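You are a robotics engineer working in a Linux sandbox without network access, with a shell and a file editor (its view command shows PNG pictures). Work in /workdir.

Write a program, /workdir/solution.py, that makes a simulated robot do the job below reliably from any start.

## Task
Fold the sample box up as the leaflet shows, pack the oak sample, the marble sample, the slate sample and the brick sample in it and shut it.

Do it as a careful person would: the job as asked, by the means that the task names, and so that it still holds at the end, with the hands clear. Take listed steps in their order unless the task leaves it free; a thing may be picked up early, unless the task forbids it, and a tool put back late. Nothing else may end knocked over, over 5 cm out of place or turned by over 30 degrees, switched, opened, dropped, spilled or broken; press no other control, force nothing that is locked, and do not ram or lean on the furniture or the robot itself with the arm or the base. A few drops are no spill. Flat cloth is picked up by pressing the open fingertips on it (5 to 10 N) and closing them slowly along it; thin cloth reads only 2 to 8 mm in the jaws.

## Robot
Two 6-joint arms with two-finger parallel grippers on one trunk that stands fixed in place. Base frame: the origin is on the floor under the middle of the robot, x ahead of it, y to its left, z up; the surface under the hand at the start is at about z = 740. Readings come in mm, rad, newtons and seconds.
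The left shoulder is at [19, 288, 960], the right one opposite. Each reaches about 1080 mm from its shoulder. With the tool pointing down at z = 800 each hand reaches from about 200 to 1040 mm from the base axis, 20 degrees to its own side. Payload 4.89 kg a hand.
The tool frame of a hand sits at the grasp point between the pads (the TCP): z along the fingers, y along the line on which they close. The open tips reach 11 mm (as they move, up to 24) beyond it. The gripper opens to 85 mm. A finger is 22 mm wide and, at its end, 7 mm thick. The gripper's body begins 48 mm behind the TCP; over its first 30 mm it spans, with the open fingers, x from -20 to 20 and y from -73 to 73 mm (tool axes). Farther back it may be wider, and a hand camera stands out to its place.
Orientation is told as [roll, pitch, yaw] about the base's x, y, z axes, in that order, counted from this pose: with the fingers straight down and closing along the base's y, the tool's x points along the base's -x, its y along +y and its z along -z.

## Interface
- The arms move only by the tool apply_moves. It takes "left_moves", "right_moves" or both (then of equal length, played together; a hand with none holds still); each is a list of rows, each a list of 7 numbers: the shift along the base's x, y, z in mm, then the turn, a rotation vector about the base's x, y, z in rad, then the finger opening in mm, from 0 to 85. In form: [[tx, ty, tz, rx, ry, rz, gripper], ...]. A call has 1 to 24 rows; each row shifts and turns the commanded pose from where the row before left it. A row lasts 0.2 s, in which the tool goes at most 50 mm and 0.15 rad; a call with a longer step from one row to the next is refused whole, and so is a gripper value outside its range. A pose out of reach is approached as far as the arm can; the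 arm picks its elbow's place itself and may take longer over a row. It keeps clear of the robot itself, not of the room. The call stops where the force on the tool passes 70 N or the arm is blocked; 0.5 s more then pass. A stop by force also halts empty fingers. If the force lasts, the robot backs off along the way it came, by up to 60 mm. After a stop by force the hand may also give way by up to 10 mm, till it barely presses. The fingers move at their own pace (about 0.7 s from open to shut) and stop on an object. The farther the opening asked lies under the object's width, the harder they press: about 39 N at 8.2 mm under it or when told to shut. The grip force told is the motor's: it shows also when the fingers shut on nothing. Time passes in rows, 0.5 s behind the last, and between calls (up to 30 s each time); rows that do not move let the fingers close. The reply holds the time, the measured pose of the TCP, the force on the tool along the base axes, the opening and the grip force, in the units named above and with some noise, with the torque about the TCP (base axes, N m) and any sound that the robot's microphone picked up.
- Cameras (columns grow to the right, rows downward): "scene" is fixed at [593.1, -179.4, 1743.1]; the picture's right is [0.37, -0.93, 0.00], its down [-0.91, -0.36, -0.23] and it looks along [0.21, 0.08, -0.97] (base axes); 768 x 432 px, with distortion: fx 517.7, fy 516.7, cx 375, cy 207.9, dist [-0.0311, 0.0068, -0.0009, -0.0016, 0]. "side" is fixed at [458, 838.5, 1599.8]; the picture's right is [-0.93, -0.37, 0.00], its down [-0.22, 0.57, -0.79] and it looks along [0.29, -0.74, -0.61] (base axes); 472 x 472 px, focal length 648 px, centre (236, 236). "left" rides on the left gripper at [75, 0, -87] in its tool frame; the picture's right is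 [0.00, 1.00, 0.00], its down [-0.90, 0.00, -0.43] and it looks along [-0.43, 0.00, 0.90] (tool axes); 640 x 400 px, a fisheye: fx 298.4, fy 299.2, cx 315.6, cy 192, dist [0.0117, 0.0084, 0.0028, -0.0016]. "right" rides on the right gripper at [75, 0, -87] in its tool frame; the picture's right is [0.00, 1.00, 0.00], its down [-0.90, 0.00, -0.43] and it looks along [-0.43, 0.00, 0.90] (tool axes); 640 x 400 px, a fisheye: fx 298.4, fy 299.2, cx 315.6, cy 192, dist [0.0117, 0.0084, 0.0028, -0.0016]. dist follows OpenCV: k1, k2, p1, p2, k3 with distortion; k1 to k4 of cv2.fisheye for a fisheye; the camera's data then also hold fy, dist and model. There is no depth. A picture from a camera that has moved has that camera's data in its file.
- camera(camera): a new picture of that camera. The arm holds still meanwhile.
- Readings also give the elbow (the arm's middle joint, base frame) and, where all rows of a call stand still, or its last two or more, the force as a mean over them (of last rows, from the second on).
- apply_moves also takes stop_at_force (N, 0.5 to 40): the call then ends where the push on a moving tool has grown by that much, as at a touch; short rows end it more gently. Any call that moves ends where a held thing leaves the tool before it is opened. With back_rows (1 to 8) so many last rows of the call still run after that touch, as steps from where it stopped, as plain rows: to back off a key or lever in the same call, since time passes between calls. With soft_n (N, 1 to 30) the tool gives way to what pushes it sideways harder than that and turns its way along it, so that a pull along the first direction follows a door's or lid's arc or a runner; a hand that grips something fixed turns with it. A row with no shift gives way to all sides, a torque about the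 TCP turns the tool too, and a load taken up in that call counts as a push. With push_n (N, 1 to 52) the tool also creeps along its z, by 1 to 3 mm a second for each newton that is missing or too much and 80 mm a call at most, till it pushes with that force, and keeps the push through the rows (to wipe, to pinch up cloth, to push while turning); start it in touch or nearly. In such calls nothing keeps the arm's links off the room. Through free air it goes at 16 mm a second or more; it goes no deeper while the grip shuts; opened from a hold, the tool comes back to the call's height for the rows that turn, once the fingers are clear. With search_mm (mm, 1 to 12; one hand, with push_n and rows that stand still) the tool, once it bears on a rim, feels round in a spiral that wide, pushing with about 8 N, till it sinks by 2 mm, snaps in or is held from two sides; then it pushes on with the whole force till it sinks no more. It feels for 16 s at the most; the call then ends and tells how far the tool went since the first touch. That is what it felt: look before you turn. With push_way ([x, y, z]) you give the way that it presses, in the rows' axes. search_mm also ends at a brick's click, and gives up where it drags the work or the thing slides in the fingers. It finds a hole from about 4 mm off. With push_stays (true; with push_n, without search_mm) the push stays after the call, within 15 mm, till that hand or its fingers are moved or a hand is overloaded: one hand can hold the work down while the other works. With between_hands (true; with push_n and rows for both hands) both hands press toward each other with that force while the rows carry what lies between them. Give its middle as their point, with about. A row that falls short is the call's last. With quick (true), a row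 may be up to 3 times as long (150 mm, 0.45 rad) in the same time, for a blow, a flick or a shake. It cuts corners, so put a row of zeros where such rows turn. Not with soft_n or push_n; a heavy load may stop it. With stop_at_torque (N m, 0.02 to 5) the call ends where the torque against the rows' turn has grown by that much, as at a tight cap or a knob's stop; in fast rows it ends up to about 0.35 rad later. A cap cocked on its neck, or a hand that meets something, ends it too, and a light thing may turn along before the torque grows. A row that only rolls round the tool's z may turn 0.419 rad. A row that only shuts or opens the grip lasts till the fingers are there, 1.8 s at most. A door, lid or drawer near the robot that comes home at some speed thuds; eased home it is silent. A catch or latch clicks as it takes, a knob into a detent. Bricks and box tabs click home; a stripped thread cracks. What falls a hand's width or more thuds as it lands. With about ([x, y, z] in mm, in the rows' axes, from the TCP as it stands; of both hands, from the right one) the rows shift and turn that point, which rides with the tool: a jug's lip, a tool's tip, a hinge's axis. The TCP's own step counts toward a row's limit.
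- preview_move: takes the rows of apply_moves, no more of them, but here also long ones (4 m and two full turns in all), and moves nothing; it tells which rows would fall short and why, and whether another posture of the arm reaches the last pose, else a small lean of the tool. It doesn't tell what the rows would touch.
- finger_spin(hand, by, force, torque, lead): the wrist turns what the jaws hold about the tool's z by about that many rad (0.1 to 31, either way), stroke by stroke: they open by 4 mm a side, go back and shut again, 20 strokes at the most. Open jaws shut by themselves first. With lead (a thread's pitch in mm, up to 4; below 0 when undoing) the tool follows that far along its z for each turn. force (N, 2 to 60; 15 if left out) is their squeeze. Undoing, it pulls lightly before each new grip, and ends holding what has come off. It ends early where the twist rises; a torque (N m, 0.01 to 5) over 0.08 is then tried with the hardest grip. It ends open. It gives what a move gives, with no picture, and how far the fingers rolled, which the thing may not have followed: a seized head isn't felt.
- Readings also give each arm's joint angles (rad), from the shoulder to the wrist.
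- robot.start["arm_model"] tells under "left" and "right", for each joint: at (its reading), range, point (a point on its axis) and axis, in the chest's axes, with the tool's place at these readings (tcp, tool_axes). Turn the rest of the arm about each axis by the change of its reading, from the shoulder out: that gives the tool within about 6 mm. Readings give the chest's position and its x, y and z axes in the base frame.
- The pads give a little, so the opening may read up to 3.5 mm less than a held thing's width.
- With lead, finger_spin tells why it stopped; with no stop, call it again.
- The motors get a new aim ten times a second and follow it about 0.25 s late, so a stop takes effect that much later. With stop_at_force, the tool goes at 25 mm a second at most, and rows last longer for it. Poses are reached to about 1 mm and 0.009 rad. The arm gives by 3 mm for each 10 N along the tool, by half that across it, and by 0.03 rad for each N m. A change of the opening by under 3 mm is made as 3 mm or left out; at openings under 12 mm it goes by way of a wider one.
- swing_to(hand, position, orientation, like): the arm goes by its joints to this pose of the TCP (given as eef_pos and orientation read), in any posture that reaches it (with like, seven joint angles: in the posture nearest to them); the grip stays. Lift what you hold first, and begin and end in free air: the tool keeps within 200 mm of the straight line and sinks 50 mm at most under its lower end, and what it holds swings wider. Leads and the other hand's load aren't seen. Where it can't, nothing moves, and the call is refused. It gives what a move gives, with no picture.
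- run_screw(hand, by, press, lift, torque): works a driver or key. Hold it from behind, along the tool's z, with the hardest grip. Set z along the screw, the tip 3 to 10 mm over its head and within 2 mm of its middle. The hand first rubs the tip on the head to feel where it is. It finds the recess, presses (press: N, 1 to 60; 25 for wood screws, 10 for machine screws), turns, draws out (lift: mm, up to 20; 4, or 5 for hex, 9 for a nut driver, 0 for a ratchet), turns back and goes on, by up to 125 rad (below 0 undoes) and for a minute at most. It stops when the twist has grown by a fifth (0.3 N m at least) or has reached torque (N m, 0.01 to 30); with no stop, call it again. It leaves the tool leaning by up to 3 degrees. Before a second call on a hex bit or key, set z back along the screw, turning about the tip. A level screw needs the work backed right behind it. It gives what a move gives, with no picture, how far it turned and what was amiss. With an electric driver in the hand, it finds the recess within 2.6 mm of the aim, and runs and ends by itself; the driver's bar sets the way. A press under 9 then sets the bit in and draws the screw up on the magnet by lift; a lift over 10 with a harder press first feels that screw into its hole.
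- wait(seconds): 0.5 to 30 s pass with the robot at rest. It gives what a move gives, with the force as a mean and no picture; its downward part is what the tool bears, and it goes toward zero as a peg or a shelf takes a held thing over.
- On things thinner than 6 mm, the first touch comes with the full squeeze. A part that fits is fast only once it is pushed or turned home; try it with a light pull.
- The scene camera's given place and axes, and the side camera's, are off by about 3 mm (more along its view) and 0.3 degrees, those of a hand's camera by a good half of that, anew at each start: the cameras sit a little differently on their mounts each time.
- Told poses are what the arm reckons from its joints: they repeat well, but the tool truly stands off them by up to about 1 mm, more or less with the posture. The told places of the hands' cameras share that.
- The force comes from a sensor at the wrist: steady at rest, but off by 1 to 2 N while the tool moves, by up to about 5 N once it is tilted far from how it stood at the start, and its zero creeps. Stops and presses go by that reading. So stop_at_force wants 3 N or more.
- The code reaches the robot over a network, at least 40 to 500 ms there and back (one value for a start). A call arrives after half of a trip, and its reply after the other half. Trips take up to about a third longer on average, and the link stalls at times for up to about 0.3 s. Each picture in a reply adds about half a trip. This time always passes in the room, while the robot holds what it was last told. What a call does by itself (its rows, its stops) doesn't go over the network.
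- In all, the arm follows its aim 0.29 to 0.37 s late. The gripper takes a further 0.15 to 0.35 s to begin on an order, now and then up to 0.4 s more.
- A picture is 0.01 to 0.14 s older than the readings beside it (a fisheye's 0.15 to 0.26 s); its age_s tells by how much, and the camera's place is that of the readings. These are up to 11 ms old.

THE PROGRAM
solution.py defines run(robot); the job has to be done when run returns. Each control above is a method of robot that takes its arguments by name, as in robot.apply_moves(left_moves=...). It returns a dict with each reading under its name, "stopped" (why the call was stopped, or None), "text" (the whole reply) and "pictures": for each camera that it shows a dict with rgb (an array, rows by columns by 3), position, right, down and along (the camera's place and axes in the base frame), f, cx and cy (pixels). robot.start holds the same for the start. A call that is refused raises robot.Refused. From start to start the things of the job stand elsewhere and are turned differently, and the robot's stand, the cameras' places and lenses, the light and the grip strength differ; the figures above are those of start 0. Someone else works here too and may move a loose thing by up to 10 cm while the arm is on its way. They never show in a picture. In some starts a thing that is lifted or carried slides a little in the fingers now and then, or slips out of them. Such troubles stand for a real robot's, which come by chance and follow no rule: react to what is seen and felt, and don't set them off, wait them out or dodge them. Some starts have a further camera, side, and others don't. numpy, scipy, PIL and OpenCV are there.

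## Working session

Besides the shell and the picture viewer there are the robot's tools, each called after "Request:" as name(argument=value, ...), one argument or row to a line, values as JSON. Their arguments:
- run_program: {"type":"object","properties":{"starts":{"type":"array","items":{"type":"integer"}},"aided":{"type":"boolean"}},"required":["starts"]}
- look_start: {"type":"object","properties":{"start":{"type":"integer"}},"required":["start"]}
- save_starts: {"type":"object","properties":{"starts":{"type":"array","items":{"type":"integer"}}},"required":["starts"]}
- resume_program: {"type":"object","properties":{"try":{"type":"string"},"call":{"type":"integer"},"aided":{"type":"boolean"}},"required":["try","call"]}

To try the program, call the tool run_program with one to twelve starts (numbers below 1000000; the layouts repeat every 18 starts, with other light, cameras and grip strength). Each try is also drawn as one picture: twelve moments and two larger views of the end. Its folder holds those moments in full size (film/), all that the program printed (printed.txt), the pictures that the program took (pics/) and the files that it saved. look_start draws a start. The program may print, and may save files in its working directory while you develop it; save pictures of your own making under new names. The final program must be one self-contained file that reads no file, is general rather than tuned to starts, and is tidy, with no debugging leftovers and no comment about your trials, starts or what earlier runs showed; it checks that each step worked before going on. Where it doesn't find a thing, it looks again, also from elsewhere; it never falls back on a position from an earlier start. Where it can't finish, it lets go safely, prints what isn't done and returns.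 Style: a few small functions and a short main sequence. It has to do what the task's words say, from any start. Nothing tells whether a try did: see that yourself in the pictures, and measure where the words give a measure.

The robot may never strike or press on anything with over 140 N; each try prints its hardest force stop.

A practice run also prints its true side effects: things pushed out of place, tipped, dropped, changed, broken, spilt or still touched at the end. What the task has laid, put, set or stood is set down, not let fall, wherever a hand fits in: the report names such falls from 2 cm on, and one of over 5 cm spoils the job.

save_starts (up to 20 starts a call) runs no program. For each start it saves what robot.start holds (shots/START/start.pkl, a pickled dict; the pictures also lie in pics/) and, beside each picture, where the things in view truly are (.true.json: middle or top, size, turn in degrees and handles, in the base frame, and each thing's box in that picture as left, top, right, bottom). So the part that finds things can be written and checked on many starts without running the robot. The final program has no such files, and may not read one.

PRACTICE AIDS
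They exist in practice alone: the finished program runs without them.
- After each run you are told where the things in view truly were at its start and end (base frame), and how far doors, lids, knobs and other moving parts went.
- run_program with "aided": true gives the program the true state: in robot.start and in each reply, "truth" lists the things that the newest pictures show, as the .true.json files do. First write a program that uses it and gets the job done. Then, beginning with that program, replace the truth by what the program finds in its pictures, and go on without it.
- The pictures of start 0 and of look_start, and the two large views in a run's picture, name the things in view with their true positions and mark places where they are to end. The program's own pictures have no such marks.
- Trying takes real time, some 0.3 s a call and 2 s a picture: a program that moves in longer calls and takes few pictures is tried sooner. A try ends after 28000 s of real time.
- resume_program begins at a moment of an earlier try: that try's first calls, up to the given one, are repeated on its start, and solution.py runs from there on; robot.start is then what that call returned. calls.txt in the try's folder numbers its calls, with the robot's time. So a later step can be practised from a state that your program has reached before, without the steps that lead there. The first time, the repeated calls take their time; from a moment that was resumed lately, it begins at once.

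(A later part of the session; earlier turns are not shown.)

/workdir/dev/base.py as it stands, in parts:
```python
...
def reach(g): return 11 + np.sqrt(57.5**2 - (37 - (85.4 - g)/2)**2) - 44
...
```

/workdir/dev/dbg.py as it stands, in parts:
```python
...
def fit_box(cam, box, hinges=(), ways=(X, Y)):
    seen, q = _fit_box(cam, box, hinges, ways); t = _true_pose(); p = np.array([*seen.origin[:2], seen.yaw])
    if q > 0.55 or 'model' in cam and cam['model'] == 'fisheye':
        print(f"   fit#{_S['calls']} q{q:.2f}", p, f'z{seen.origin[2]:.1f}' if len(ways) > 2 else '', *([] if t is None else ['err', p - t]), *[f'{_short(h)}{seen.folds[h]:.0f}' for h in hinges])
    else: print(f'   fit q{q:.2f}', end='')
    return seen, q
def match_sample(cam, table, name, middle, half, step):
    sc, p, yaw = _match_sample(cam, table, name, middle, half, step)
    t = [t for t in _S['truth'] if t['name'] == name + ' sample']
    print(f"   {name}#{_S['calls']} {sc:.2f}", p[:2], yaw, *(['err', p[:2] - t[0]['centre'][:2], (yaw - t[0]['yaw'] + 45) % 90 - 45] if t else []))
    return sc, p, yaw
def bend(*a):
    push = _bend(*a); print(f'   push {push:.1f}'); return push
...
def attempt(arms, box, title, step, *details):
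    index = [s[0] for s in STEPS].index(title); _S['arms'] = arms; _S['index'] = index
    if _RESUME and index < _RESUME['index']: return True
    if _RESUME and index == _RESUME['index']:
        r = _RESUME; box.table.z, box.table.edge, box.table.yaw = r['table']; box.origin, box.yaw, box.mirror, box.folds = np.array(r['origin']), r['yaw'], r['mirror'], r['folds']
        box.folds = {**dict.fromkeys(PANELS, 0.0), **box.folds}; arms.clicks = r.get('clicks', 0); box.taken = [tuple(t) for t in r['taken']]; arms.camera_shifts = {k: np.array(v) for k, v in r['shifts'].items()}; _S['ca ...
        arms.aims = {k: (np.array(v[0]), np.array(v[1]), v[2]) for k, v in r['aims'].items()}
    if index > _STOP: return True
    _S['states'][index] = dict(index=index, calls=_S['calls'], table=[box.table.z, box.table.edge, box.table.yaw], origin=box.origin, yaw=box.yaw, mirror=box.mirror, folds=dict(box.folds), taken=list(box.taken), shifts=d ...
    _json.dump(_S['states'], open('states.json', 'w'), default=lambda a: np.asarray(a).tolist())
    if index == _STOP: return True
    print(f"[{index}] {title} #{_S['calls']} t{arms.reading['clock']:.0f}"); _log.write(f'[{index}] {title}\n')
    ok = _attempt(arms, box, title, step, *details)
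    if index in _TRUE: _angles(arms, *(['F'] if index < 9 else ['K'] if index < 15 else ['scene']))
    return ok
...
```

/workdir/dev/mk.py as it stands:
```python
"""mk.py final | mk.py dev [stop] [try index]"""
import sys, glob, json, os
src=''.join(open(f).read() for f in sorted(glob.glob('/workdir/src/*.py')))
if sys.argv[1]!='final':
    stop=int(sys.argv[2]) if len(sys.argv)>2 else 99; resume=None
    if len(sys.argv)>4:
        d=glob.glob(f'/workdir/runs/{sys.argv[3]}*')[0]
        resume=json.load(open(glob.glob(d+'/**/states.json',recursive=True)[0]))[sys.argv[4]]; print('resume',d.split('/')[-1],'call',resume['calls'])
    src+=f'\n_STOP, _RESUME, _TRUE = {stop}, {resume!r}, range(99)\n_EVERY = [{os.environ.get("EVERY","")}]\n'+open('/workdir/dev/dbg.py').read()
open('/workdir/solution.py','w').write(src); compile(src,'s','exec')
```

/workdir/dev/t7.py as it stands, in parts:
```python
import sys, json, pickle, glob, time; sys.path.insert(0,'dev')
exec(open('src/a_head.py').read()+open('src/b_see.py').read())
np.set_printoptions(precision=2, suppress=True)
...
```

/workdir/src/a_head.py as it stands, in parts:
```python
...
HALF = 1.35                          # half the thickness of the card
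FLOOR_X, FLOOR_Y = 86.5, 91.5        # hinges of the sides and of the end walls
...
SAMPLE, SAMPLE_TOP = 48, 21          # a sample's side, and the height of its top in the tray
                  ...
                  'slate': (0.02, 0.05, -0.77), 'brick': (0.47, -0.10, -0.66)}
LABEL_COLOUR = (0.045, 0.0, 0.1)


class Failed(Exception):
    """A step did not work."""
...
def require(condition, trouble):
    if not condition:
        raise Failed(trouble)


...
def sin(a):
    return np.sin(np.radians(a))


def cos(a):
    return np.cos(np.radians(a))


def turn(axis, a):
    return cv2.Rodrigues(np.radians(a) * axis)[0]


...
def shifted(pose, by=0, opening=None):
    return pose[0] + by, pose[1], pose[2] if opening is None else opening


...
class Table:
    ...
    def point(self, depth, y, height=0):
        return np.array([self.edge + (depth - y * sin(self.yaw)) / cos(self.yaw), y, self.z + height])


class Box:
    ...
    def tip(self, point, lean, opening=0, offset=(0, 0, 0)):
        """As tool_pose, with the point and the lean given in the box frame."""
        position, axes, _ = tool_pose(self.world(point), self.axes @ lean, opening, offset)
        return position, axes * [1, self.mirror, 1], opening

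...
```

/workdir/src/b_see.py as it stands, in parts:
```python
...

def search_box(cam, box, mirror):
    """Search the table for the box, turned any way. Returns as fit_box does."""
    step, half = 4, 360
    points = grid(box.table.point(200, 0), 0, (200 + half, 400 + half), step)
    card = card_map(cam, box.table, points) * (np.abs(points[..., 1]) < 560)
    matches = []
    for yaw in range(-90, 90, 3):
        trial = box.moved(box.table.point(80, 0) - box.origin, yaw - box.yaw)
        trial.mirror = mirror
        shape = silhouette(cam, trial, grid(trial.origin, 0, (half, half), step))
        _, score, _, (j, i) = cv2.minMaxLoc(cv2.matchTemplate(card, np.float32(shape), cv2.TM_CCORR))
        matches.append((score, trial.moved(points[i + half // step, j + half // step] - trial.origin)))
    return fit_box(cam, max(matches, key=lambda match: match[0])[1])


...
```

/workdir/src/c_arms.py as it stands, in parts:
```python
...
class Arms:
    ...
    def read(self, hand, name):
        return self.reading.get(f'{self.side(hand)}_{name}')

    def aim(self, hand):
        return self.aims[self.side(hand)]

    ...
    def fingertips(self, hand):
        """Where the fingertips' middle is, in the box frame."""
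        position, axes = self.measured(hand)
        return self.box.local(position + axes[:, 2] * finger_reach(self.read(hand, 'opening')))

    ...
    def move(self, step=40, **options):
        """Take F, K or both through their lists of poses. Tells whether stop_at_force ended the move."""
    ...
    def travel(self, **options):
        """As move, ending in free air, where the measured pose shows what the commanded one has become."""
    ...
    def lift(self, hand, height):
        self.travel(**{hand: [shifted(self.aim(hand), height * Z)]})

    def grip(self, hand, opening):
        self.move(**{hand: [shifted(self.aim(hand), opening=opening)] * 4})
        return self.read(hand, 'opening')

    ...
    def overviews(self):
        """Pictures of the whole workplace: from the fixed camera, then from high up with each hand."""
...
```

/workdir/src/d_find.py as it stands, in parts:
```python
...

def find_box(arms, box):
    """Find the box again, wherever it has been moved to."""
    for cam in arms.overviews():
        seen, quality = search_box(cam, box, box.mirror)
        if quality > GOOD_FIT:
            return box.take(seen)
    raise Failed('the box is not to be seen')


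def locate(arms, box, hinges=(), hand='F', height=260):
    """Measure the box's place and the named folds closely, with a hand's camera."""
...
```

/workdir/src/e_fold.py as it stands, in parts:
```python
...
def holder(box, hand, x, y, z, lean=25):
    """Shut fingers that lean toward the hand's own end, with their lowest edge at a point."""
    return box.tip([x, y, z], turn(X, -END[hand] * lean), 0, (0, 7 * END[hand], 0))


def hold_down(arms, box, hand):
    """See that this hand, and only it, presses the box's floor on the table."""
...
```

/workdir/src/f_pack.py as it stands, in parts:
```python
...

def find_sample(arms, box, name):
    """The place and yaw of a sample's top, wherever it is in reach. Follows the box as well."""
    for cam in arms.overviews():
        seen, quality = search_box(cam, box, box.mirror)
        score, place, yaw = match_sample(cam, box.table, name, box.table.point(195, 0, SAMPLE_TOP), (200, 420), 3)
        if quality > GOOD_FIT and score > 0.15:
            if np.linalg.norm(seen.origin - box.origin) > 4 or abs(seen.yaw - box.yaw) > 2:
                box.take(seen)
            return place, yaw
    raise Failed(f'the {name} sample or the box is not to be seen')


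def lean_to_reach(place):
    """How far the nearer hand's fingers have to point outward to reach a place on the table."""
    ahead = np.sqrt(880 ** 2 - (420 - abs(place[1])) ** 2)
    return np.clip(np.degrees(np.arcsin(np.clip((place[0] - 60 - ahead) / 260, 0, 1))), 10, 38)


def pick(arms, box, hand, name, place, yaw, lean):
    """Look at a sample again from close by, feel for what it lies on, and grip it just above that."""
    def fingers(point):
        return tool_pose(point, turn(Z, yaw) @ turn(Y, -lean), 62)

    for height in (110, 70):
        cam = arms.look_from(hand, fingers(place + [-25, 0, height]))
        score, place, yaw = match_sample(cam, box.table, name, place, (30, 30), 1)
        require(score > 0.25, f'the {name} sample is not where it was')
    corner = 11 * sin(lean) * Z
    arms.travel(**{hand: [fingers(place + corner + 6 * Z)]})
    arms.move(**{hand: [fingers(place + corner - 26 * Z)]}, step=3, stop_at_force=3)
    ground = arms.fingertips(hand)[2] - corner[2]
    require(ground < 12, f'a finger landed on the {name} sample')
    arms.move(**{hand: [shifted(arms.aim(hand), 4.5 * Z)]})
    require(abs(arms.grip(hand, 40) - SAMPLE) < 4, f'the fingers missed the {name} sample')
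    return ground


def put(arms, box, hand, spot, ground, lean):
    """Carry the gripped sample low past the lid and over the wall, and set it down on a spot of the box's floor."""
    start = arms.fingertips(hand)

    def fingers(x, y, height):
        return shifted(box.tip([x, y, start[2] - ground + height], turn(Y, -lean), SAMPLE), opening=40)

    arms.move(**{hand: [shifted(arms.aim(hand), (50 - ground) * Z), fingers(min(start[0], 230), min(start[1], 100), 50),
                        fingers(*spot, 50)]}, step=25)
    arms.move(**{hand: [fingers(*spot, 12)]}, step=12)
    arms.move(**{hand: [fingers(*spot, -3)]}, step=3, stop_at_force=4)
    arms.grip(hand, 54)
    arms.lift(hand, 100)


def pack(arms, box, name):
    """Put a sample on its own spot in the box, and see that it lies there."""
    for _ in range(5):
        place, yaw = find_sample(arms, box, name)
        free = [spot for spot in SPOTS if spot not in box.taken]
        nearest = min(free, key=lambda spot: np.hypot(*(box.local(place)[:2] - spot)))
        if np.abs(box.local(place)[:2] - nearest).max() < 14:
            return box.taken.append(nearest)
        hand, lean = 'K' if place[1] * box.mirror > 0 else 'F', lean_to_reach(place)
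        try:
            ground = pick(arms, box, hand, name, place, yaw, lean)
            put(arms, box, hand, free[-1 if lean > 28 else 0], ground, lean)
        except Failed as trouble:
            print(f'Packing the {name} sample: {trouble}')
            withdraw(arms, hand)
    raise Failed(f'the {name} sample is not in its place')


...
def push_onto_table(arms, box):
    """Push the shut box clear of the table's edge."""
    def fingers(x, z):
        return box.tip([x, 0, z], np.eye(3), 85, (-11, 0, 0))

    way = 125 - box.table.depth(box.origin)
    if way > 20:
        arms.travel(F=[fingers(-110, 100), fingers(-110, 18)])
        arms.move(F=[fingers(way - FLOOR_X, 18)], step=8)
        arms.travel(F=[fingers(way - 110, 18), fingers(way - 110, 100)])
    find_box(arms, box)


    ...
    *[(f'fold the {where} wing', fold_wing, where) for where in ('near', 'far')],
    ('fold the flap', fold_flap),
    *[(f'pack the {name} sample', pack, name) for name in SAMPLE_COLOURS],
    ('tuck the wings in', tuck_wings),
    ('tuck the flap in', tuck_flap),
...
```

View /workdir/v/a.png

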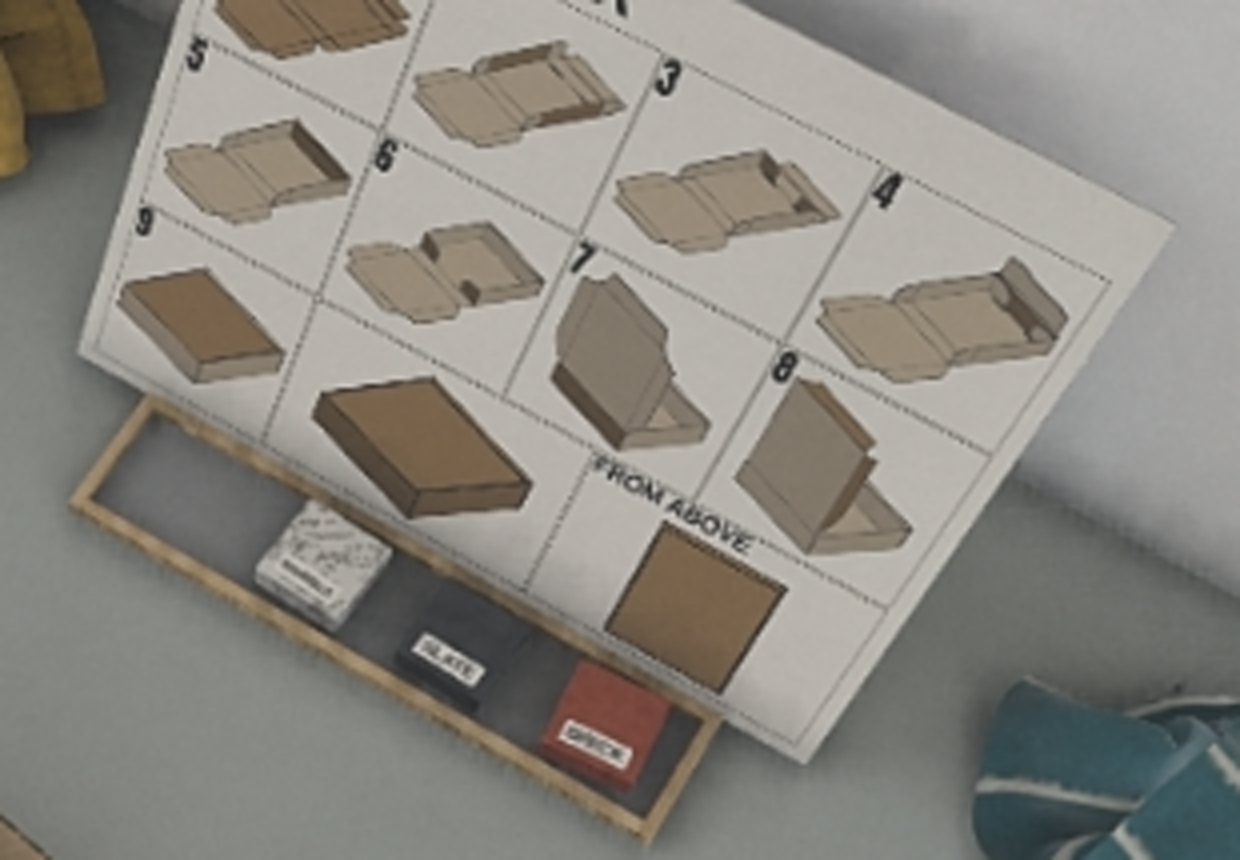

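```bash
cd /workdir; python3 - <<'E'
p='src/a_head.py'; s=open(p).read()
s=s.replace("LABEL_COLOUR = (0.045, 0.0, 0.1)\n","LABEL_COLOUR = (0.045, 0.0, 0.1)\nGOOD_MATCH = {'oak': 0.25, 'marble': 0.45, 'slate': 0.17, 'brick': 0.25}\n")
open(p,'w').write(s)

p='src/b_see.py'; s=open(p).read()
s=s.replace("def search_box(cam, box, mirror):","def search_box(cam, box, mirror, hinges=()):")
s=s.replace("return fit_box(cam, max(matches, key=lambda match: match[0])[1])","return fit_box(cam, max(matches, key=lambda match: match[0])[1], hinges)")
open(p,'w').write(s)

p='src/d_find.py'; s=open(p).read()
s=s.replace("def find_box(arms, box):","def find_box(arms, box, hinges=()):")
s=s.replace("search_box(cam, box, box.mirror)\n","search_box(cam, box, box.mirror, hinges)\n")
s=s.replace("            find_box(arms, box)\n","            find_box(arms, box, hinges)\n")
open(p,'w').write(s)

p='src/f_pack.py'; s=open(p).read()
i=s.index("def find_sample"); j=s.index("def lean_to_reach")
s=s[:i]+'''def open_lid_wide(arms, box):
    """Press the lid back, out of the way of the wrists."""
    def pose(a):
        return holder(box, 'K', 0, FLOOR_Y + 80 * cos(a), 2 * HALF + 80 * sin(a), 0)

    hold_down(arms, box, 'F')
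    arms.travel(K=[pose(70), pose(box.folds['back wall'] + 8)])
    bend(arms, 'K', pose, box.folds['back wall'] + 8, 6, 45, 4)
    arms.lift('K', 120)
    box.folds['back wall'] = 20
    locate(arms, box, ['back wall'], 'K', 385)
    require(box.folds['back wall'] < 28, 'the lid sprang up again')


def find_sample(arms, box, name):
    """The place and yaw of a sample's top, wherever it is in reach."""
    for cam in arms.overviews():
        score, place, yaw = match_sample(cam, box.table, name, box.table.point(195, 0, SAMPLE_TOP), (200, 420), 3)
        if score > GOOD_MATCH[name]:
            return place, yaw
    raise Failed(f'the {name} sample is not to be seen')


'''+s[j:]
s=s.replace("require(score > 0.25,","require(score > GOOD_MATCH[name],")
i=s.index("def put("); j=s.index("def pack(")
s=s[:i]+'''def put(arms, box, hand, spot, ground, lean):
    """Carry the gripped sample low past the lid and over the wall, and set it down on a spot of the box's floor."""
    start, picked = arms.fingertips(hand), arms.aim(hand)

    def fingers(x, y, height):
        return shifted(box.tip([x, y, start[2] - ground + height], turn(Y, -lean), SAMPLE), opening=40)

    way = [shifted(picked, (50 - ground) * Z), fingers(min(start[0], 230), min(start[1], 100), 50), fingers(*spot, 50)]
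    arms.move(**{hand: way}, step=25)
    arms.move(**{hand: [fingers(*spot, -3)]}, step=3, stop_at_force=4)
    landed = arms.fingertips(hand)[2] - start[2] + ground < 10
    if not landed:
        arms.move(**{hand: way[::-1]}, step=25)
        arms.move(**{hand: [shifted(picked, -4 * Z)]}, step=3, stop_at_force=4)
    arms.grip(hand, 54)
    arms.lift(hand, 100)
    require(landed, 'something is in the way')


'''+s[j:]
s=s.replace("""        place, yaw = find_sample(arms, box, name)
        free""","""        find_box(arms, box, ['back wall'])
        place, yaw = find_sample(arms, box, name)
        free""")
s=s.replace("""    ('fold the flap', fold_flap),
""","""    ('fold the flap', fold_flap),
    ('open the lid wide', open_lid_wide),
""")
open(p,'w').write(s)
p='dev/dbg.py'; s=open(p).read()
s=s.replace("['K'] if index < 15","['K'] if index < 16")
open(p,'w').write(s)
E
python3 dev/mk.py dev 20 033 15
```

```text
resume 033_start6 call 169
```

Request:
resume_program(
  try="033_start6",
  call=169,
  aided=true,
)

```text
start 6: the program ran to its end; ended at 596 s after 93 calls; force stops 0; side effects: none; picture: runs/034_start6/film.png
truly, at the start (base frame, mm): sample box middle [766.0, -4.0, 741.0], turned 6.0 degrees; oak sample middle [1008.0, 133.0, 753.0], turned -87.0 degrees; sample box inside top [765.0, -3.0, 743.0], turned 6.0 degrees; marble sample middle [1008.0, 54.0, 753.0], turned -94.0 degrees; slate sample middle [1008.0, -25.0, 753.0], turned -92.0 degrees; brick sample middle [1008.0, -104.0, 753.0], turned -85.0 degrees; sample box left lid wing middle [646.0, 204.0, 741.0], turned to 0.0 degrees (shut 90.0, open 0.0); sample box left back ear middle [649.0, 95.0, 741.0], turned to 0.0 degrees (shut 90.0,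 open 0.0); sample box left front ear middle [672.0, -127.0, 741.0], turned to 0.0 degrees (shut 90.0, open 0.0); sample box lid middle [743.0, 212.0, 741.0], turned to 0.0 degrees (shut 90.0, open 0.0); sample box lid flap middle [732.0, 313.0, 741.0], turned to 0.0 degrees (shut 90.0, open 0.0); sample box inner wall middle [782.0, -160.0, 741.0], turned to 0.0 degrees (shut 90.0, open 0.0); sample box wall top middle [780.0, -138.0, 741.0], turned to 0.0 degrees (shut 90.0, open 0.0); sample box back wall middle [754.0, 106.0, 741.0], turned to -0.0 degrees (shut 90.0, open 0.0); sample box front wall middle [777.0, -115.0, 741.0], turned to -0.0 degrees (shut 90.0, open 0.0); sample box left side middle [660.0, -15.0, 741.0], turned to 0.0 degrees (shut 90.0, open 0.0)
truly, at the end (base frame, mm): sample box middle [699.0, -77.0, 741.0], turned 1.0 degrees; oak sample middle [731.0, -109.0, 751.0], turned -88.0 degrees; sample box inside top [699.0, -75.0, 743.0], turned 1.0 degrees; marble sample middle [665.0, -44.0, 751.0], turned -88.0 degrees; slate sample middle [669.0, -111.0, 751.0], turned -89.0 degrees; brick sample middle [729.0, -43.0, 751.0], turned -89.0 degrees; sample box lid flap middle [695.0, 231.0, 782.0], turned to 64.0 degrees (shut 90.0, open 0.0); sample box left lid wing middle [608.0, 140.0, 771.0], turned to 65.8 degrees (shut 90.0, open 0.0)
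truly, parts that move: sample box left lid wing turns from 90 (shut) to 0 (open) degrees: 0 at the start, 0 to 65.8 on the way, 65.8 at the end; sample box left back ear turns from 90 (shut) to 0 (open) degrees: 0 at the start, 0 to 89.2 on the way, 89.2 at the end; sample box left front ear turns from 90 (shut) to 0 (open) degrees: 0 at the start, 0 to 89.5 on the way, 89.5 at the end; sample box lid turns from 90 (shut) to 0 (open) degrees: 0 at the start, -2.5 to 1.5 on the way, -2.4 at the end; sample box lid flap turns from 90 (shut) to 0 (open) degrees: 0 at the start, 0 to 111.3 on the way, 64 at the end; sample box inner wall turns from 90 (shut) to 0 (open) degrees: 0 at the start, 0 to 91.6 on the way, 91.6 at the end; sample box wall top turns from 90 (shut) to 0 (open) degrees: 0 at the start, 0 to 87.3 on the way, 87.3 at the end; sample box back wall turns from 90 (shut) to 0 (open) degrees: -0 at the start, -0 to 42.3 on the way, 8.9 at the end
[15] open the lid wide #169 t407
   push 1.6
   fit#177 q0.83 [699.9 -72.8   2.1]  err [0.3 3.2 1.2] bw17
     true [699.6 -76.    0.8] bw9 fw89 in92 Lbe89 Lfe90 Ls89 Rbe88 Rfe90 Rs89 top87
[16] pack the oak sample #178 t423
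   fit#180 q0.97 [698.9 -78.7   1.3]  err [-0.1 -2.7  0.3] bw11
   oak#182 0.57 [1005.9  131.4] 3 err [-2.1 -1.6] 0.0
   oak#184 0.58 [1007.4  133.1] 3 err [-0.6  0.1] 0.0
   oak#186 0.68 [1007.   132.6] 3 err [-1.  -0.4] 0.0
   fit#196 q0.97 [698.7 -78.4   1.2]  err [-0.3 -2.4  0.2] bw10
   oak#198 0.55 [ 728.3 -109.8] 9 err [-2.7 -1.8] 7.0
     true [699. -76.   1.] Lwg66 flap64
[17] pack the marble sample #199 t467
   fit#201 q0.98 [699.2 -78.4   1.4]  err [ 0.2 -2.4  0.4] bw11
   marble#203 0.77 [1009.7   54.3] -3 err [1.7 0.3] 1.0
   marble#205 0.69 [1008.2   53.9] -3 err [ 0.2 -0.1] 1.0
   marble#207 0.59 [1008.7   53.4] -5 err [ 0.7 -0.6] -1.0
   fit#217 q0.97 [699.1 -78.4   1.4]  err [ 0.1 -2.4  0.4] bw11
   marble#219 0.94 [663.7 -45.7] 3 err [-1.3 -1.7] 1.0
     true [699. -76.   1.] Lwg66 flap64
[18] pack the slate sample #220 t509
   fit#222 q0.98 [699.3 -79.    1.4]  err [ 0.3 -3.   0.4] bw11
   slate#224 0.37 [1008.4  -26.8] -3 err [ 0.4 -1.8] -1.0
   slate#226 0.44 [1006.   -26.1] -3 err [-2.  -1.1] -1.0
   slate#228 0.52 [1006.6  -26.5] -1 err [-1.4 -1.5] 1.0
   fit#238 q0.97 [698.7 -78.4   1.3]  err [-0.3 -1.4  0.3] bw11
   slate#240 0.58 [ 667.2 -111.6] 3 err [-1.8 -0.6] 2.0
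     true [699. -77.   1.] Lwg66 flap64
[19] pack the brick sample #241 t551
   fit#243 q0.98 [699.3 -78.4   1.4]  err [ 0.3 -1.4  0.4] bw11
   brick#245 0.63 [1007.  -105.1] 9 err [-1.  -1.1] 4.0
   brick#247 0.55 [1006.6 -105.6] 5 err [-1.4 -1.6] 0.0
   brick#249 0.56 [1006.3 -106. ] 5 err [-1.7 -2. ] 0.0
   fit#259 q0.97 [699.2 -78.5   1.3]  err [ 0.2 -1.5  0.3] bw10
   brick#261 0.71 [726.8 -45.4] 3 err [-2.2 -2.4] 2.0
     true [699. -77.   1.] Lwg66 flap64
The box is folded, packed and shut.
```

```bash
cd /workdir && ls && ls src dev && wc -l src/*.py && cat src/a_head.py src/b_see.py
```

```text
dev
pics
runs
shots
solution.py
src
start0
v
dev:
base.py
col.py
dbg.py
dry.py
e1.py
e2.py
e3.py
e4.py
e5.py
e6.py
e7.py
e8.py
e9.py
fv.py
grid.py
mk.py
mk.sh
mv.sh
ov.py
reach.py
s2.py
s3.py
steps.py
t1.py
t2.py
t3.py
t4.py
t5.py
t6.py
t7.py
vis.py

src:
a_head.py
b_see.py
c_arms.py
d_find.py
e_fold.py
f_pack.py
  171 src/a_head.py
  145 src/b_see.py
  133 src/c_arms.py
   89 src/d_find.py
  249 src/e_fold.py
  214 src/f_pack.py
 1001 total
"""Fold a die-cut mailer box, pack four samples in it and shut it.

Lengths are in mm and angles in degrees. The box frame has its origin on the table under the middle of the
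box's floor, x away from the robot and y toward the lid. The hand at the front wall's end is called F, the one
at the lid's end K. If the lid lies to the robot's right, the frame is mirrored and the hands swap parts.

Flat card cannot be lifted off the table, so the blank is folded where it overhangs the table's edge, with one
hand holding its floor down. Creases spring back, so each panel is bent well past the angle that it is to keep.
"""
from contextlib import suppress

import cv2
import numpy as np
from scipy.optimize import minimize
from scipy.spatial.transform import Rotation

X, Y, Z = np.eye(3)
DOWN = np.diag([-1.0, 1.0, -1.0])    # the tool's axes with the fingers straight down
END = {'F': -1, 'K': 1}              # the end of the box, along y, from which each hand works
SIDE = {'far': 1, 'near': -1}        # the box's sides, along x

HALF = 1.35                          # half the thickness of the card
FLOOR_X, FLOOR_Y = 86.5, 91.5        # hinges of the sides and of the end walls
WALL, WALL_TOP, LID, LID_X = 39.1, 6.7, 172.8, 82.3    # from hinge to hinge
WORK_DEPTH, WORK_Y = 47, -75         # where the floor's middle is to lie: behind the edge, and toward K
GOOD_FIT = 0.7

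SAMPLE, SAMPLE_TOP = 48, 21          # a sample's side, and the height of its top in the tray
SPOTS = [(31, -31), (31, 35), (-31, -31), (-31, 35)]
# Colours are log red/green, log blue/green and log green, each less the table's.
SAMPLE_COLOURS = {'oak': (0.30, -0.35, -0.26), 'marble': (0.045, 0.0, 0.11),
                  'slate': (0.02, 0.05, -0.77), 'brick': (0.47, -0.10, -0.66)}
LABEL_COLOUR = (0.045, 0.0, 0.1)
GOOD_MATCH = {'oak': 0.25, 'marble': 0.45, 'slate': 0.17, 'brick': 0.25}


class Failed(Exception):
    """A step did not work."""


class Slipped(Failed):
    """The fingers lost what they held."""


def require(condition, trouble):
    if not condition:
        raise Failed(trouble)


# ---------------------------------------------------------------- geometry

def sin(a):
    return np.sin(np.radians(a))


def cos(a):
    return np.cos(np.radians(a))


def turn(axis, a):
    return cv2.Rodrigues(np.radians(a) * axis)[0]


def finger_reach(opening):
    """How far the fingertips stand beyond the TCP."""
    return np.sqrt(57.5 ** 2 - (opening / 2 - 5.7) ** 2) - 33


def tool_pose(point, lean, opening=0, offset=(0, 0, 0)):
    """The TCP's position, axes and opening that bring the fingertips' middle, plus offset in tool axes, to point."""
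    axes = lean @ DOWN
    return point - axes @ (offset + finger_reach(opening) * Z), axes, opening


def shifted(pose, by=0, opening=None):
    return pose[0] + by, pose[1], pose[2] if opening is None else opening


def blank():
    """The panels of the flat blank: name -> parent, way outward from the hinge, outline starting on the hinge."""
    def strip(y0, half0, y1, half1):
        return [(-half0, y0), (half0, y0), (half1, y1), (-half1, y1)]

    panels = {
        'floor': (None, Y, strip(-91.5, 86.5, 91.5, 86.5)),
        'front wall': ('floor', -Y, strip(-91.5, 86.5, -130.6, 86.5)),
        'wall top': ('front wall', -Y, strip(-130.6, 84, -137.3, 84)),
        'inner wall': ('wall top', -Y, strip(-137.3, 84, -174, 81)),
        'back wall': ('floor', Y, strip(91.5, 86.5, 130.6, 86.5)),
        'lid': ('back wall', Y, strip(130.6, 82.3, 303.4, 82.3)),
        'flap': ('lid', Y, strip(303.4, 78, 334, 66))}
    for where, s in SIDE.items():
        side = f'{where} side'
        for name, parent, way, outline in (
                ('side', 'floor', s * X, [(86.5, -88), (125.5, -88), (125.5, 88), (86.5, 88)]),
                ('front ear', side, -Y, [(88.5, -88), (123.5, -88), (123.5, -120), (112, -137.5), (88.5, -137.5)]),
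                ('back ear', side, Y, [(88.5, 88), (123.5, 88), (123.5, 113), (112, 133), (88.5, 133)]),
                ('tab', 'inner wall', -Y, [(30, -174), (64, -174), (64, -177), (30, -177)]),
                ('wing', 'lid', s * X, [(82.3, 135), (100, 146), (111.5, 168), (111.5, 283), (82.3, 293)])):
            panels[f'{where} {name}'] = (parent, way, [(s * x, y) for x, y in outline])
    return panels


PANELS = blank()


class Table:
    """The height of the top, and its near edge: the line through (edge, 0) that is turned by yaw from y."""

    def __init__(self):
        self.z, self.edge, self.yaw = 740.0, 600.0, 0.0

    def depth(self, points):
        """How far behind the edge the points lie."""
        return (points[..., 0] - self.edge) * cos(self.yaw) + points[..., 1] * sin(self.yaw)

    def point(self, depth, y, height=0):
        return np.array([self.edge + (depth - y * sin(self.yaw)) / cos(self.yaw), y, self.z + height])


class Box:
    """Where the box lies, how far each panel is folded, and which of the SPOTS are taken."""

    def __init__(self, table):
        self.table, self.origin, self.yaw, self.mirror = table, table.point(0, 0), 0.0, 1
        self.folds, self.taken = dict.fromkeys(PANELS, 0.0), []

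    def take(self, other):
        self.origin, self.yaw, self.mirror, self.folds = other.origin, other.yaw, other.mirror, dict(other.folds)

    def moved(self, shift=0, spin=0):
        other = Box(self.table)
        other.take(self)
        other.origin, other.yaw = self.origin + shift, self.yaw + spin
        return other

    @property
    def axes(self):
        return turn(Z, self.yaw) * [1, self.mirror, 1]

    def world(self, points):
        return self.origin + np.asarray(points) @ self.axes.T

    def local(self, points):
        return (points - self.origin) @ self.axes

    def tip(self, point, lean, opening=0, offset=(0, 0, 0)):
        """As tool_pose, with the point and the lean given in the box frame."""
        position, axes, _ = tool_pose(self.world(point), self.axes @ lean, opening, offset)
        return position, axes * [1, self.mirror, 1], opening

    def solids(self):
        """The corners of each panel in the base frame."""
        frames = {None: (np.eye(3), HALF * Z)}
        for name, (parent, way, outline) in PANELS.items():
            axes, shift = frames[parent]
            folded = axes @ turn(way[1] * X - way[0] * Y, self.folds[name])
            shift = shift + (axes - folded) @ [*outline[0], 0]
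            frames[name] = folded, shift
            corners = np.array([(x, y, z) for x, y in outline for z in (-HALF, HALF)])
            yield self.world(corners @ folded.T + shift)


def outer_face(radius, a):
    """A point on the outer face of a panel folded by a: its run outward from the hinge, and its rise over it."""
    return radius * cos(a) + HALF * sin(a), radius * sin(a) - HALF * cos(a)


def on_lid(wall, lid, x, along, inside=0):
    """A point along the lid from its hinge and off its inner face, with the back wall and the lid so folded."""
    return [x, FLOOR_Y, HALF] + turn(X, wall) @ (WALL * Y + turn(X, lid) @ [0, along, inside])


# ---------------------------------------------------------------- pictures

def project(cam, points):
    """The pixels at which a camera shows points of the base frame."""
    x, y, z = ((points - cam['position']) @ cam[axis] for axis in ('right', 'down', 'along'))
    if cam.get('model') == 'fisheye':
        radius = np.hypot(x, y) + 1e-9
        angle = np.arctan2(radius, z)
        scale = angle * np.polyval([*cam['dist'][::-1], 1], angle ** 2) / radius
        u, v = x * scale, y * scale
    else:
        k1, k2, p1, p2, k3 = cam.get('dist', np.zeros(5))
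        x, y = x / z, y / z
        r2 = x * x + y * y
        scale = np.polyval([k3, k2, k1, 1], r2)
        u = x * scale + 2 * p1 * x * y + p2 * (r2 + 2 * x * x)
        v = y * scale + 2 * p2 * x * y + p1 * (r2 + 2 * y * y)
    return np.dstack([cam['cx'] + cam['f'] * u, cam['cy'] + cam.get('fy', cam['f']) * v]).astype(np.float32)


def grid(middle, yaw, half, step):
    """Points of a level plane; the first index runs along its x, the second along its y."""
    x, y = (np.arange(-h, h + step / 2, step) for h in half)
    along_x, along_y, _ = turn(Z, yaw).T
    return middle + x[:, None, None] * along_x + y[None, :, None] * along_y


def colours_at(cam, points):
    """Log red/green, log blue/green and log green at a grid's points. What is out of view is black."""
    rgb = cv2.remap(cam['rgb'], project(cam, points), None, cv2.INTER_LINEAR)
    red, green, blue = cv2.split(np.log(rgb.astype(np.float32) + 4))
    return np.dstack([red - green, blue - green, green])


def table_colour(cam, table):
    """The colour of the bare table: the bright part of it that is least warm."""
    colours = colours_at(cam, grid(table.point(170, 0), table.yaw, (160, 500), 5)).reshape(-1, 3)
    colours = colours[colours[:, 2] > np.percentile(colours[:, 2], 97) - 0.7]
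    warmth = colours[:, 0] - colours[:, 1]
    return np.median(colours[warmth < np.percentile(warmth, 15) + 0.1], axis=0)


def find_edge(cam, table):
    """Set the table's near edge to the line behind which its colour begins. Tells whether there is one."""
    bare, lines = table_colour(cam, table), []
    for yaw in np.arange(-15, 15.1, 0.5):
        points = grid(np.array([table.edge, 0, table.z]), yaw, (180, 450), 2)
        colours = colours_at(cam, points) - bare
        share = ((np.abs(colours[..., 0] - colours[..., 1]) < 0.14) & (colours[..., 2] > -0.6)).mean(axis=1)
        rise = np.convolve(share, [1, 1, 1, 0, -1, -1, -1], 'valid') / 3
        lines.append((rise.max(), table.edge + (2 * (rise.argmax() + 3) - 180) / cos(yaw), yaw))
    rise, edge, yaw = max(lines)
    if rise > 0.25:
        table.edge, table.yaw = edge, yaw
    return rise > 0.25


def card_map(cam, table, points):
    """+1 where a grid shows card, -1 where it shows table, 0 in the dark and off the table."""
    colours = colours_at(cam, points) - table_colour(cam, table)
    card = np.clip((colours[..., 0] - colours[..., 1] - 0.17) / 0.1, -1, 1)
    return (card * (colours[..., 2] > -0.9) * (table.depth(points) > 8)).astype(np.float32)


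def silhouette(cam, box, points):
    """The part of a grid that the box hides from the camera."""
    mask = np.zeros(points.shape[:2], np.uint8)
    steps = np.array([points[0, 1], points[1, 0]]) - points[0, 0]
    to_cells = np.linalg.pinv(steps)
    for corners in box.solids():
        rays = corners - cam['position']
        on_plane = cam['position'] + rays * (points[0, 0, 2] - cam['position'][2]) / np.minimum(rays[:, 2:], -20)
        cv2.fillConvexPoly(mask, cv2.convexHull(np.int32((on_plane - points[0, 0]) @ to_cells * 16)), 1, shift=4)
    return mask


def fit_box(cam, box, hinges=(), ways=(X, Y)):
    """Fit the box's silhouette to a picture: fold the named hinges, and turn it and shift it along the ways, if any.

    Returns the fitted box and how well its outline parts card from table, 1 at best."""
    points = grid(box.world([0, 80, 0]), box.yaw + 1.5, (230, 400), 0.7)
    card = card_map(cam, box.table, points)

    def changed(by):
        other = box.moved(by[len(hinges):-1] @ ways, 0.3 * by[-1]) if ways else box.moved()
        other.folds.update({name: box.folds[name] + change for name, change in zip(hinges, by)})
        return other

    def cost(by):
        mask = silhouette(cam, changed(by), points)
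        return -cv2.mean(card, mask)[0] * cv2.countNonZero(mask)

    by = np.zeros(len(hinges) + len(ways) + bool(ways))
    for size in (8, -2):
        simplex = np.vstack([by, by + size * np.eye(len(by))])
        by = minimize(cost, by, method='Nelder-Mead', options=dict(initial_simplex=simplex, xatol=0.1, fatol=50)).x
    mask = silhouette(cam, changed(by), points)
    rim = cv2.morphologyEx(mask, cv2.MORPH_GRADIENT, np.ones((25, 25))) > 0
    agreement = (card * (2.0 * mask - 1))[rim]
    return changed(by), agreement.sum() / max(np.abs(agreement).sum(), 3000)


def search_box(cam, box, mirror, hinges=()):
    """Search the table for the box, turned any way. Returns as fit_box does."""
    step, half = 4, 360
    points = grid(box.table.point(200, 0), 0, (200 + half, 400 + half), step)
    card = card_map(cam, box.table, points) * (np.abs(points[..., 1]) < 560)
    matches = []
    for yaw in range(-90, 90, 3):
        trial = box.moved(box.table.point(80, 0) - box.origin, yaw - box.yaw)
        trial.mirror = mirror
        shape = silhouette(cam, trial, grid(trial.origin, 0, (half, half), step))
        _, score, _, (j, i) = cv2.minMaxLoc(cv2.matchTemplate(card, np.float32(shape), cv2.TM_CCORR))
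        matches.append((score, trial.moved(points[i + half // step, j + half // step] - trial.origin)))
    return fit_box(cam, max(matches, key=lambda match: match[0])[1], hinges)


def match_sample(cam, table, name, middle, half, step):
    """Find a sample's top, level with middle, by its colour, its label and its four edges: score, place, yaw."""
    bare, scale = table_colour(cam, table), np.float32([2.5, 2.5, 1])
    side, across = round(SAMPLE / 2 / step), max(1, round(2 / step))
    x, y = np.mgrid[1 - side:side, 1 - side:side] * step
    label = np.float32(np.clip(6.5 - np.abs(x + 11.5) + step / 2, 0, step) / step
                       * np.clip(16.5 - np.abs(y) + step / 2, 0, step) / step)
    label = cv2.GaussianBlur(label, (0, 0), 2 / step)[..., None]
    top = np.float32(label * LABEL_COLOUR + (1 - label) * SAMPLE_COLOURS[name]) * scale
    weight = (1 + 1.5 * label) / np.linalg.norm(1 + 1.5 * label)
    matches = []
    for yaw in range(-45, 45, 2 * step):
        points = grid(middle, yaw, (np.hypot(*half) + SAMPLE / 2,) * 2, step)
        colours = np.float32(colours_at(cam, points) - bare) * scale
        blurred = cv2.GaussianBlur(colours, (0, 0), 2 / step)
        misfit = np.min([cv2.matchTemplate(blurred, np.rot90(top, k).copy(), cv2.TM_SQDIFF,
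                                           mask=np.rot90(weight, k).copy()) for k in range(4)], axis=0)
        score = np.pad(np.exp(-misfit / 0.08), side - 1) * (np.abs(points - middle)[..., :2] <= half).all(axis=2)
        for axis, window in ((0, (2 * side - 5, 1)), (1, (1, 2 * side - 5))):
            smooth = cv2.blur(colours, window)
            edge = np.linalg.norm(np.roll(smooth, across, axis) - np.roll(smooth, -across, axis), axis=2)
            edge = 0.1 + np.tanh(edge / 0.6)
            score *= (np.roll(edge, side, axis) * np.roll(edge, -side, axis)) ** 0.25
        best = np.unravel_index(score.argmax(), score.shape)
        matches.append((score[best], points[best], yaw))
    return max(matches, key=lambda match: match[0])
```

```bash
cd /workdir && cat src/c_arms.py src/d_find.py
```

```text
# ---------------------------------------------------------------- arms

def row(start, goal):
    """The row of apply_moves that leads from one pose to another."""
    spin = Rotation.from_matrix(goal[1] @ start[1].T).as_rotvec()
    return np.concatenate([goal[0] - start[0], spin, [goal[2]]])


class Arms:
    """Leads the hands F and K through poses (position, axes, opening), and feels and looks with them."""

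    def __init__(self, robot, box):
        self.robot, self.box, self.reading = robot, box, robot.start
        self.aims = {self.side(hand): (*self.measured(hand), 85) for hand in END}
        self.camera_shifts, self.clicks = {}, 0

    def side(self, hand):
        return 'left' if END[hand] * self.box.mirror > 0 else 'right'

    def read(self, hand, name):
        return self.reading.get(f'{self.side(hand)}_{name}')

    def aim(self, hand):
        return self.aims[self.side(hand)]

    def measured(self, hand):
        lean = Rotation.from_euler('xyz', self.read(hand, 'orientation')).as_matrix()
        return np.array(self.read(hand, 'eef_pos'), float), lean @ DOWN

    def fingertips(self, hand):
        """Where the fingertips' middle is, in the box frame."""
        position, axes = self.measured(hand)
        return self.box.local(position + axes[:, 2] * finger_reach(self.read(hand, 'opening')))

    def holds_down(self, hand):
        return bool(self.read(hand, 'still pressing with'))

    def paths(self, ways, step):
        """Cut the hands' ways into steps that a row can make, the same number for each hand."""
        paths = {hand: [self.aim(hand)] for hand in ways}
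        for goals in zip(*ways.values()):
            legs = [row(path[-1], goal) for path, goal in zip(paths.values(), goals)]
            count = int(max(max(np.linalg.norm(leg[:3]) / step, np.linalg.norm(leg[3:6]) / 0.13) for leg in legs)) + 1
            for path, leg in zip(paths.values(), legs):
                position, axes, _ = path[-1]
                path += [(position + t * leg[:3], Rotation.from_rotvec(t * leg[3:6]).as_matrix() @ axes, leg[6])
                         for t in np.arange(1, count + 1) / count]
        return paths

    def move(self, step=40, **options):
        """Take F, K or both through their lists of poses. Tells whether stop_at_force ended the move."""
        paths = self.paths({hand: options.pop(hand) for hand in END if hand in options}, step)
        for first in range(0, max(map(len, paths.values())) - 1, 24):
            parts = {hand: path[first:first + 25] for hand, path in paths.items()}
            rows = {f'{self.side(hand)}_moves': [row(*leg).tolist() for leg in zip(part, part[1:])]
                    for hand, part in parts.items()}
            self.reading = self.robot.apply_moves(**rows, **options)
            self.clicks += self.reading['text'].count('click')
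            stopped = self.reading['stopped']
            for hand, part in parts.items():
                adrift = stopped or 'push_n' in options
                self.aims[self.side(hand)] = (*self.measured(hand), part[-1][2]) if adrift else part[-1]
            if stopped and 'left the tool' in stopped:
                raise Slipped(stopped)
            if stopped:
                require('stop_at_force' in options, stopped)
                return True
        return False

    def travel(self, **options):
        """As move, ending in free air, where the measured pose shows what the commanded one has become."""
        self.move(**options)
        for hand in END.keys() & options.keys():
            found = (*self.measured(hand), self.aim(hand)[2])
            off = row(self.aim(hand), found)
            if np.linalg.norm(off[:3]) > 1.3 or np.linalg.norm(off[3:6]) > 0.012:
                self.aims[self.side(hand)] = found

    def lift(self, hand, height):
        self.travel(**{hand: [shifted(self.aim(hand), height * Z)]})

    def grip(self, hand, opening):
        self.move(**{hand: [shifted(self.aim(hand), opening=opening)] * 4})
        return self.read(hand, 'opening')

    def press(self, hands, force, rows=5, **options):
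        self.move(**{hand: [self.aim(hand)] * rows for hand in hands}, push_n=force, push_way=[0, 0, -1], **options)

    def feel(self, hand, seconds=0.5):
        """Stand still; returns the mean force on the hand."""
        self.reading = self.robot.wait(seconds=seconds)
        return np.array(self.read(hand, 'mean force') or self.read(hand, 'ft_force'))

    def raised(self, pose, height):
        """The pose, raised to at least that height over the table."""
        return shifted(pose, max(0, self.box.table.z + height - pose[0][2]) * Z)

    def park(self):
        """Raise both hands and take them aside, out of the fixed camera's view of the table."""
        self.travel(**{hand: [self.raised(self.aim(hand), 230),
                              tool_pose(np.array([430, 430 * end * self.box.mirror, 1010]), np.eye(3))]
                       for hand, end in END.items()})

    def picture(self, camera):
        """A picture, with the camera's place corrected and a hand's own fingers blacked out."""
        cam = dict(self.robot.camera(camera=camera)['pictures'][camera])
        cam['axes'] = np.array([cam['right'], cam['down'], cam['along']])
        cam['position'] = cam['position'] + self.camera_shifts.get(camera, np.zeros(3)) @ cam['axes']
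        if camera in self.aims:
            cam['rgb'] = cam['rgb'].copy()
            cam['rgb'][int(cam['cy']) + 25:] = 0
        return cam

    def look_from(self, hand, pose):
        self.travel(**{hand: [pose] * 3})
        return self.picture(self.side(hand))

    def look_down(self, hand, point, yaw=0):
        """A picture taken with the hand's camera at a point of the box frame."""
        offset = (75, 0, -87 - finger_reach(0))
        return self.look_from(hand, self.box.tip(point, turn(Z, yaw) @ turn(Y, 8), 0, offset))

    def overviews(self):
        """Pictures of the whole workplace: from the fixed camera, then from high up with each hand."""
        self.park()
        yield self.picture('scene')
        for hand, end in END.items():
            above = self.box.table.point(110, 80 * end * self.box.mirror, 320)
            cam = self.look_from(hand, tool_pose(above, turn(Y, -10)))
            self.park()
            yield cam


# ---------------------------------------------------------------- finding and placing the blank

def find_blank(arms, box):
    for cam in arms.overviews():
        if find_edge(cam, box.table):
            seen, quality = max((search_box(cam, box, mirror) for mirror in (1, -1)), key=lambda fit: fit[1])
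            if quality > GOOD_FIT:
                return box.take(seen)
    raise Failed('the blank is not to be seen')


def find_box(arms, box, hinges=()):
    """Find the box again, wherever it has been moved to."""
    for cam in arms.overviews():
        seen, quality = search_box(cam, box, box.mirror, hinges)
        if quality > GOOD_FIT:
            return box.take(seen)
    raise Failed('the box is not to be seen')


def locate(arms, box, hinges=(), hand='F', height=260):
    """Measure the box's place and the named folds closely, with a hand's camera."""
    y = -40 if hand == 'F' else 230
    for point in ([30, y, height], [40, y - 40 * END[hand], height + 15]):
        seen, quality = fit_box(arms.look_down(hand, point), box, hinges)
        if quality > GOOD_FIT:
            return box.take(seen)
        if not any(map(arms.holds_down, END)):
            find_box(arms, box, hinges)
    raise Failed('the box does not look as it should')


def drag(arms, box, shift, spin):
    """Slide the blank over the table under both hands' shut fingers."""
    def fingers(boxes, z):
        return {hand: [holder(at, hand, 40, y, z, 15) for at in boxes] for hand, y in (('F', -50), ('K', 170))}

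    arms.travel(**fingers([box], 80))
    arms.travel(**fingers([box], 7))
    arms.press('FK', 8, push_stays=True)
    way = [box.moved(t * shift, t * spin) for t in np.linspace(0, 1.08, 17)[1:]]
    arms.move(**fingers(way, 2 * HALF), push_n=8, push_way=[0, 0, -1])


def place_blank(arms, box):
    """Bring the blank square to the table's edge, with its near side and part of its floor hanging over."""
    for _ in range(7):
        find_blank(arms, box)
        goal = box.table.point(WORK_DEPTH, WORK_Y * box.mirror)
        shift, spin = goal - box.origin, box.table.yaw - box.yaw
        if abs(box.table.depth(box.origin) - WORK_DEPTH) < 4 and abs(shift[1]) < 10 and abs(spin) < 2:
            return
        share = min(1, 35 / max(abs(spin), 1))
        drag(arms, box, share * shift, share * spin)
    raise Failed('the blank does not stay at the edge')


def calibrate(arms, box):
    """Feel the table's height, and learn from the blank how far each camera is off its told place."""
    def sight(hand, yaw):
        cam = arms.look_down(hand, [35, 60, 280], yaw)
        seen, quality = fit_box(cam, box, ways=(X, Y, Z))
        require(quality > GOOD_FIT, 'the blank is not where it was')
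        return cam['axes'], seen

    arms.camera_shifts = {}
    scene = arms.picture('scene')
    scene_box = fit_box(scene, box)[0] if find_edge(scene, box.table) else box
    lid_axes, lid_seen = sight('K', 0)
    arms.park()
    turned_axes, turned_seen = sight('F', 150)
    arms.travel(F=[box.tip([30, -30, 150], np.eye(3)), box.tip([30, -30, 15], np.eye(3))])
    arms.press('F', 6, rows=12)
    table_z = box.world(arms.fingertips('F'))[2] - 2 * HALF
    arms.lift('F', 100)
    axes, seen = sight('F', 0)

    # A camera's error turns with the hand, so two sights from opposite sides tell it from the blank's place.
    level = (turned_axes.T @ axes)[:2, :2]
    error = np.linalg.solve(level - np.eye(2), (seen.origin - turned_seen.origin)[:2])
    origin = np.array([*(seen.origin[:2] + error), table_z])
    shifts = {arms.side('F'): axes @ (origin - seen.origin), arms.side('K'): lid_axes @ (origin - lid_seen.origin),
              'scene': scene['axes'] @ ((origin - scene_box.origin) * [1, 1, 0])}
    require(max(np.linalg.norm(shifts[side]) for side in arms.aims) < 12, 'the blank has been moved')
    box.table.edge += box.table.depth(origin) - box.table.depth(scene_box.origin)
    box.table.z, arms.camera_shifts = table_z, shifts
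    box.take(seen.moved(origin - seen.origin))
```

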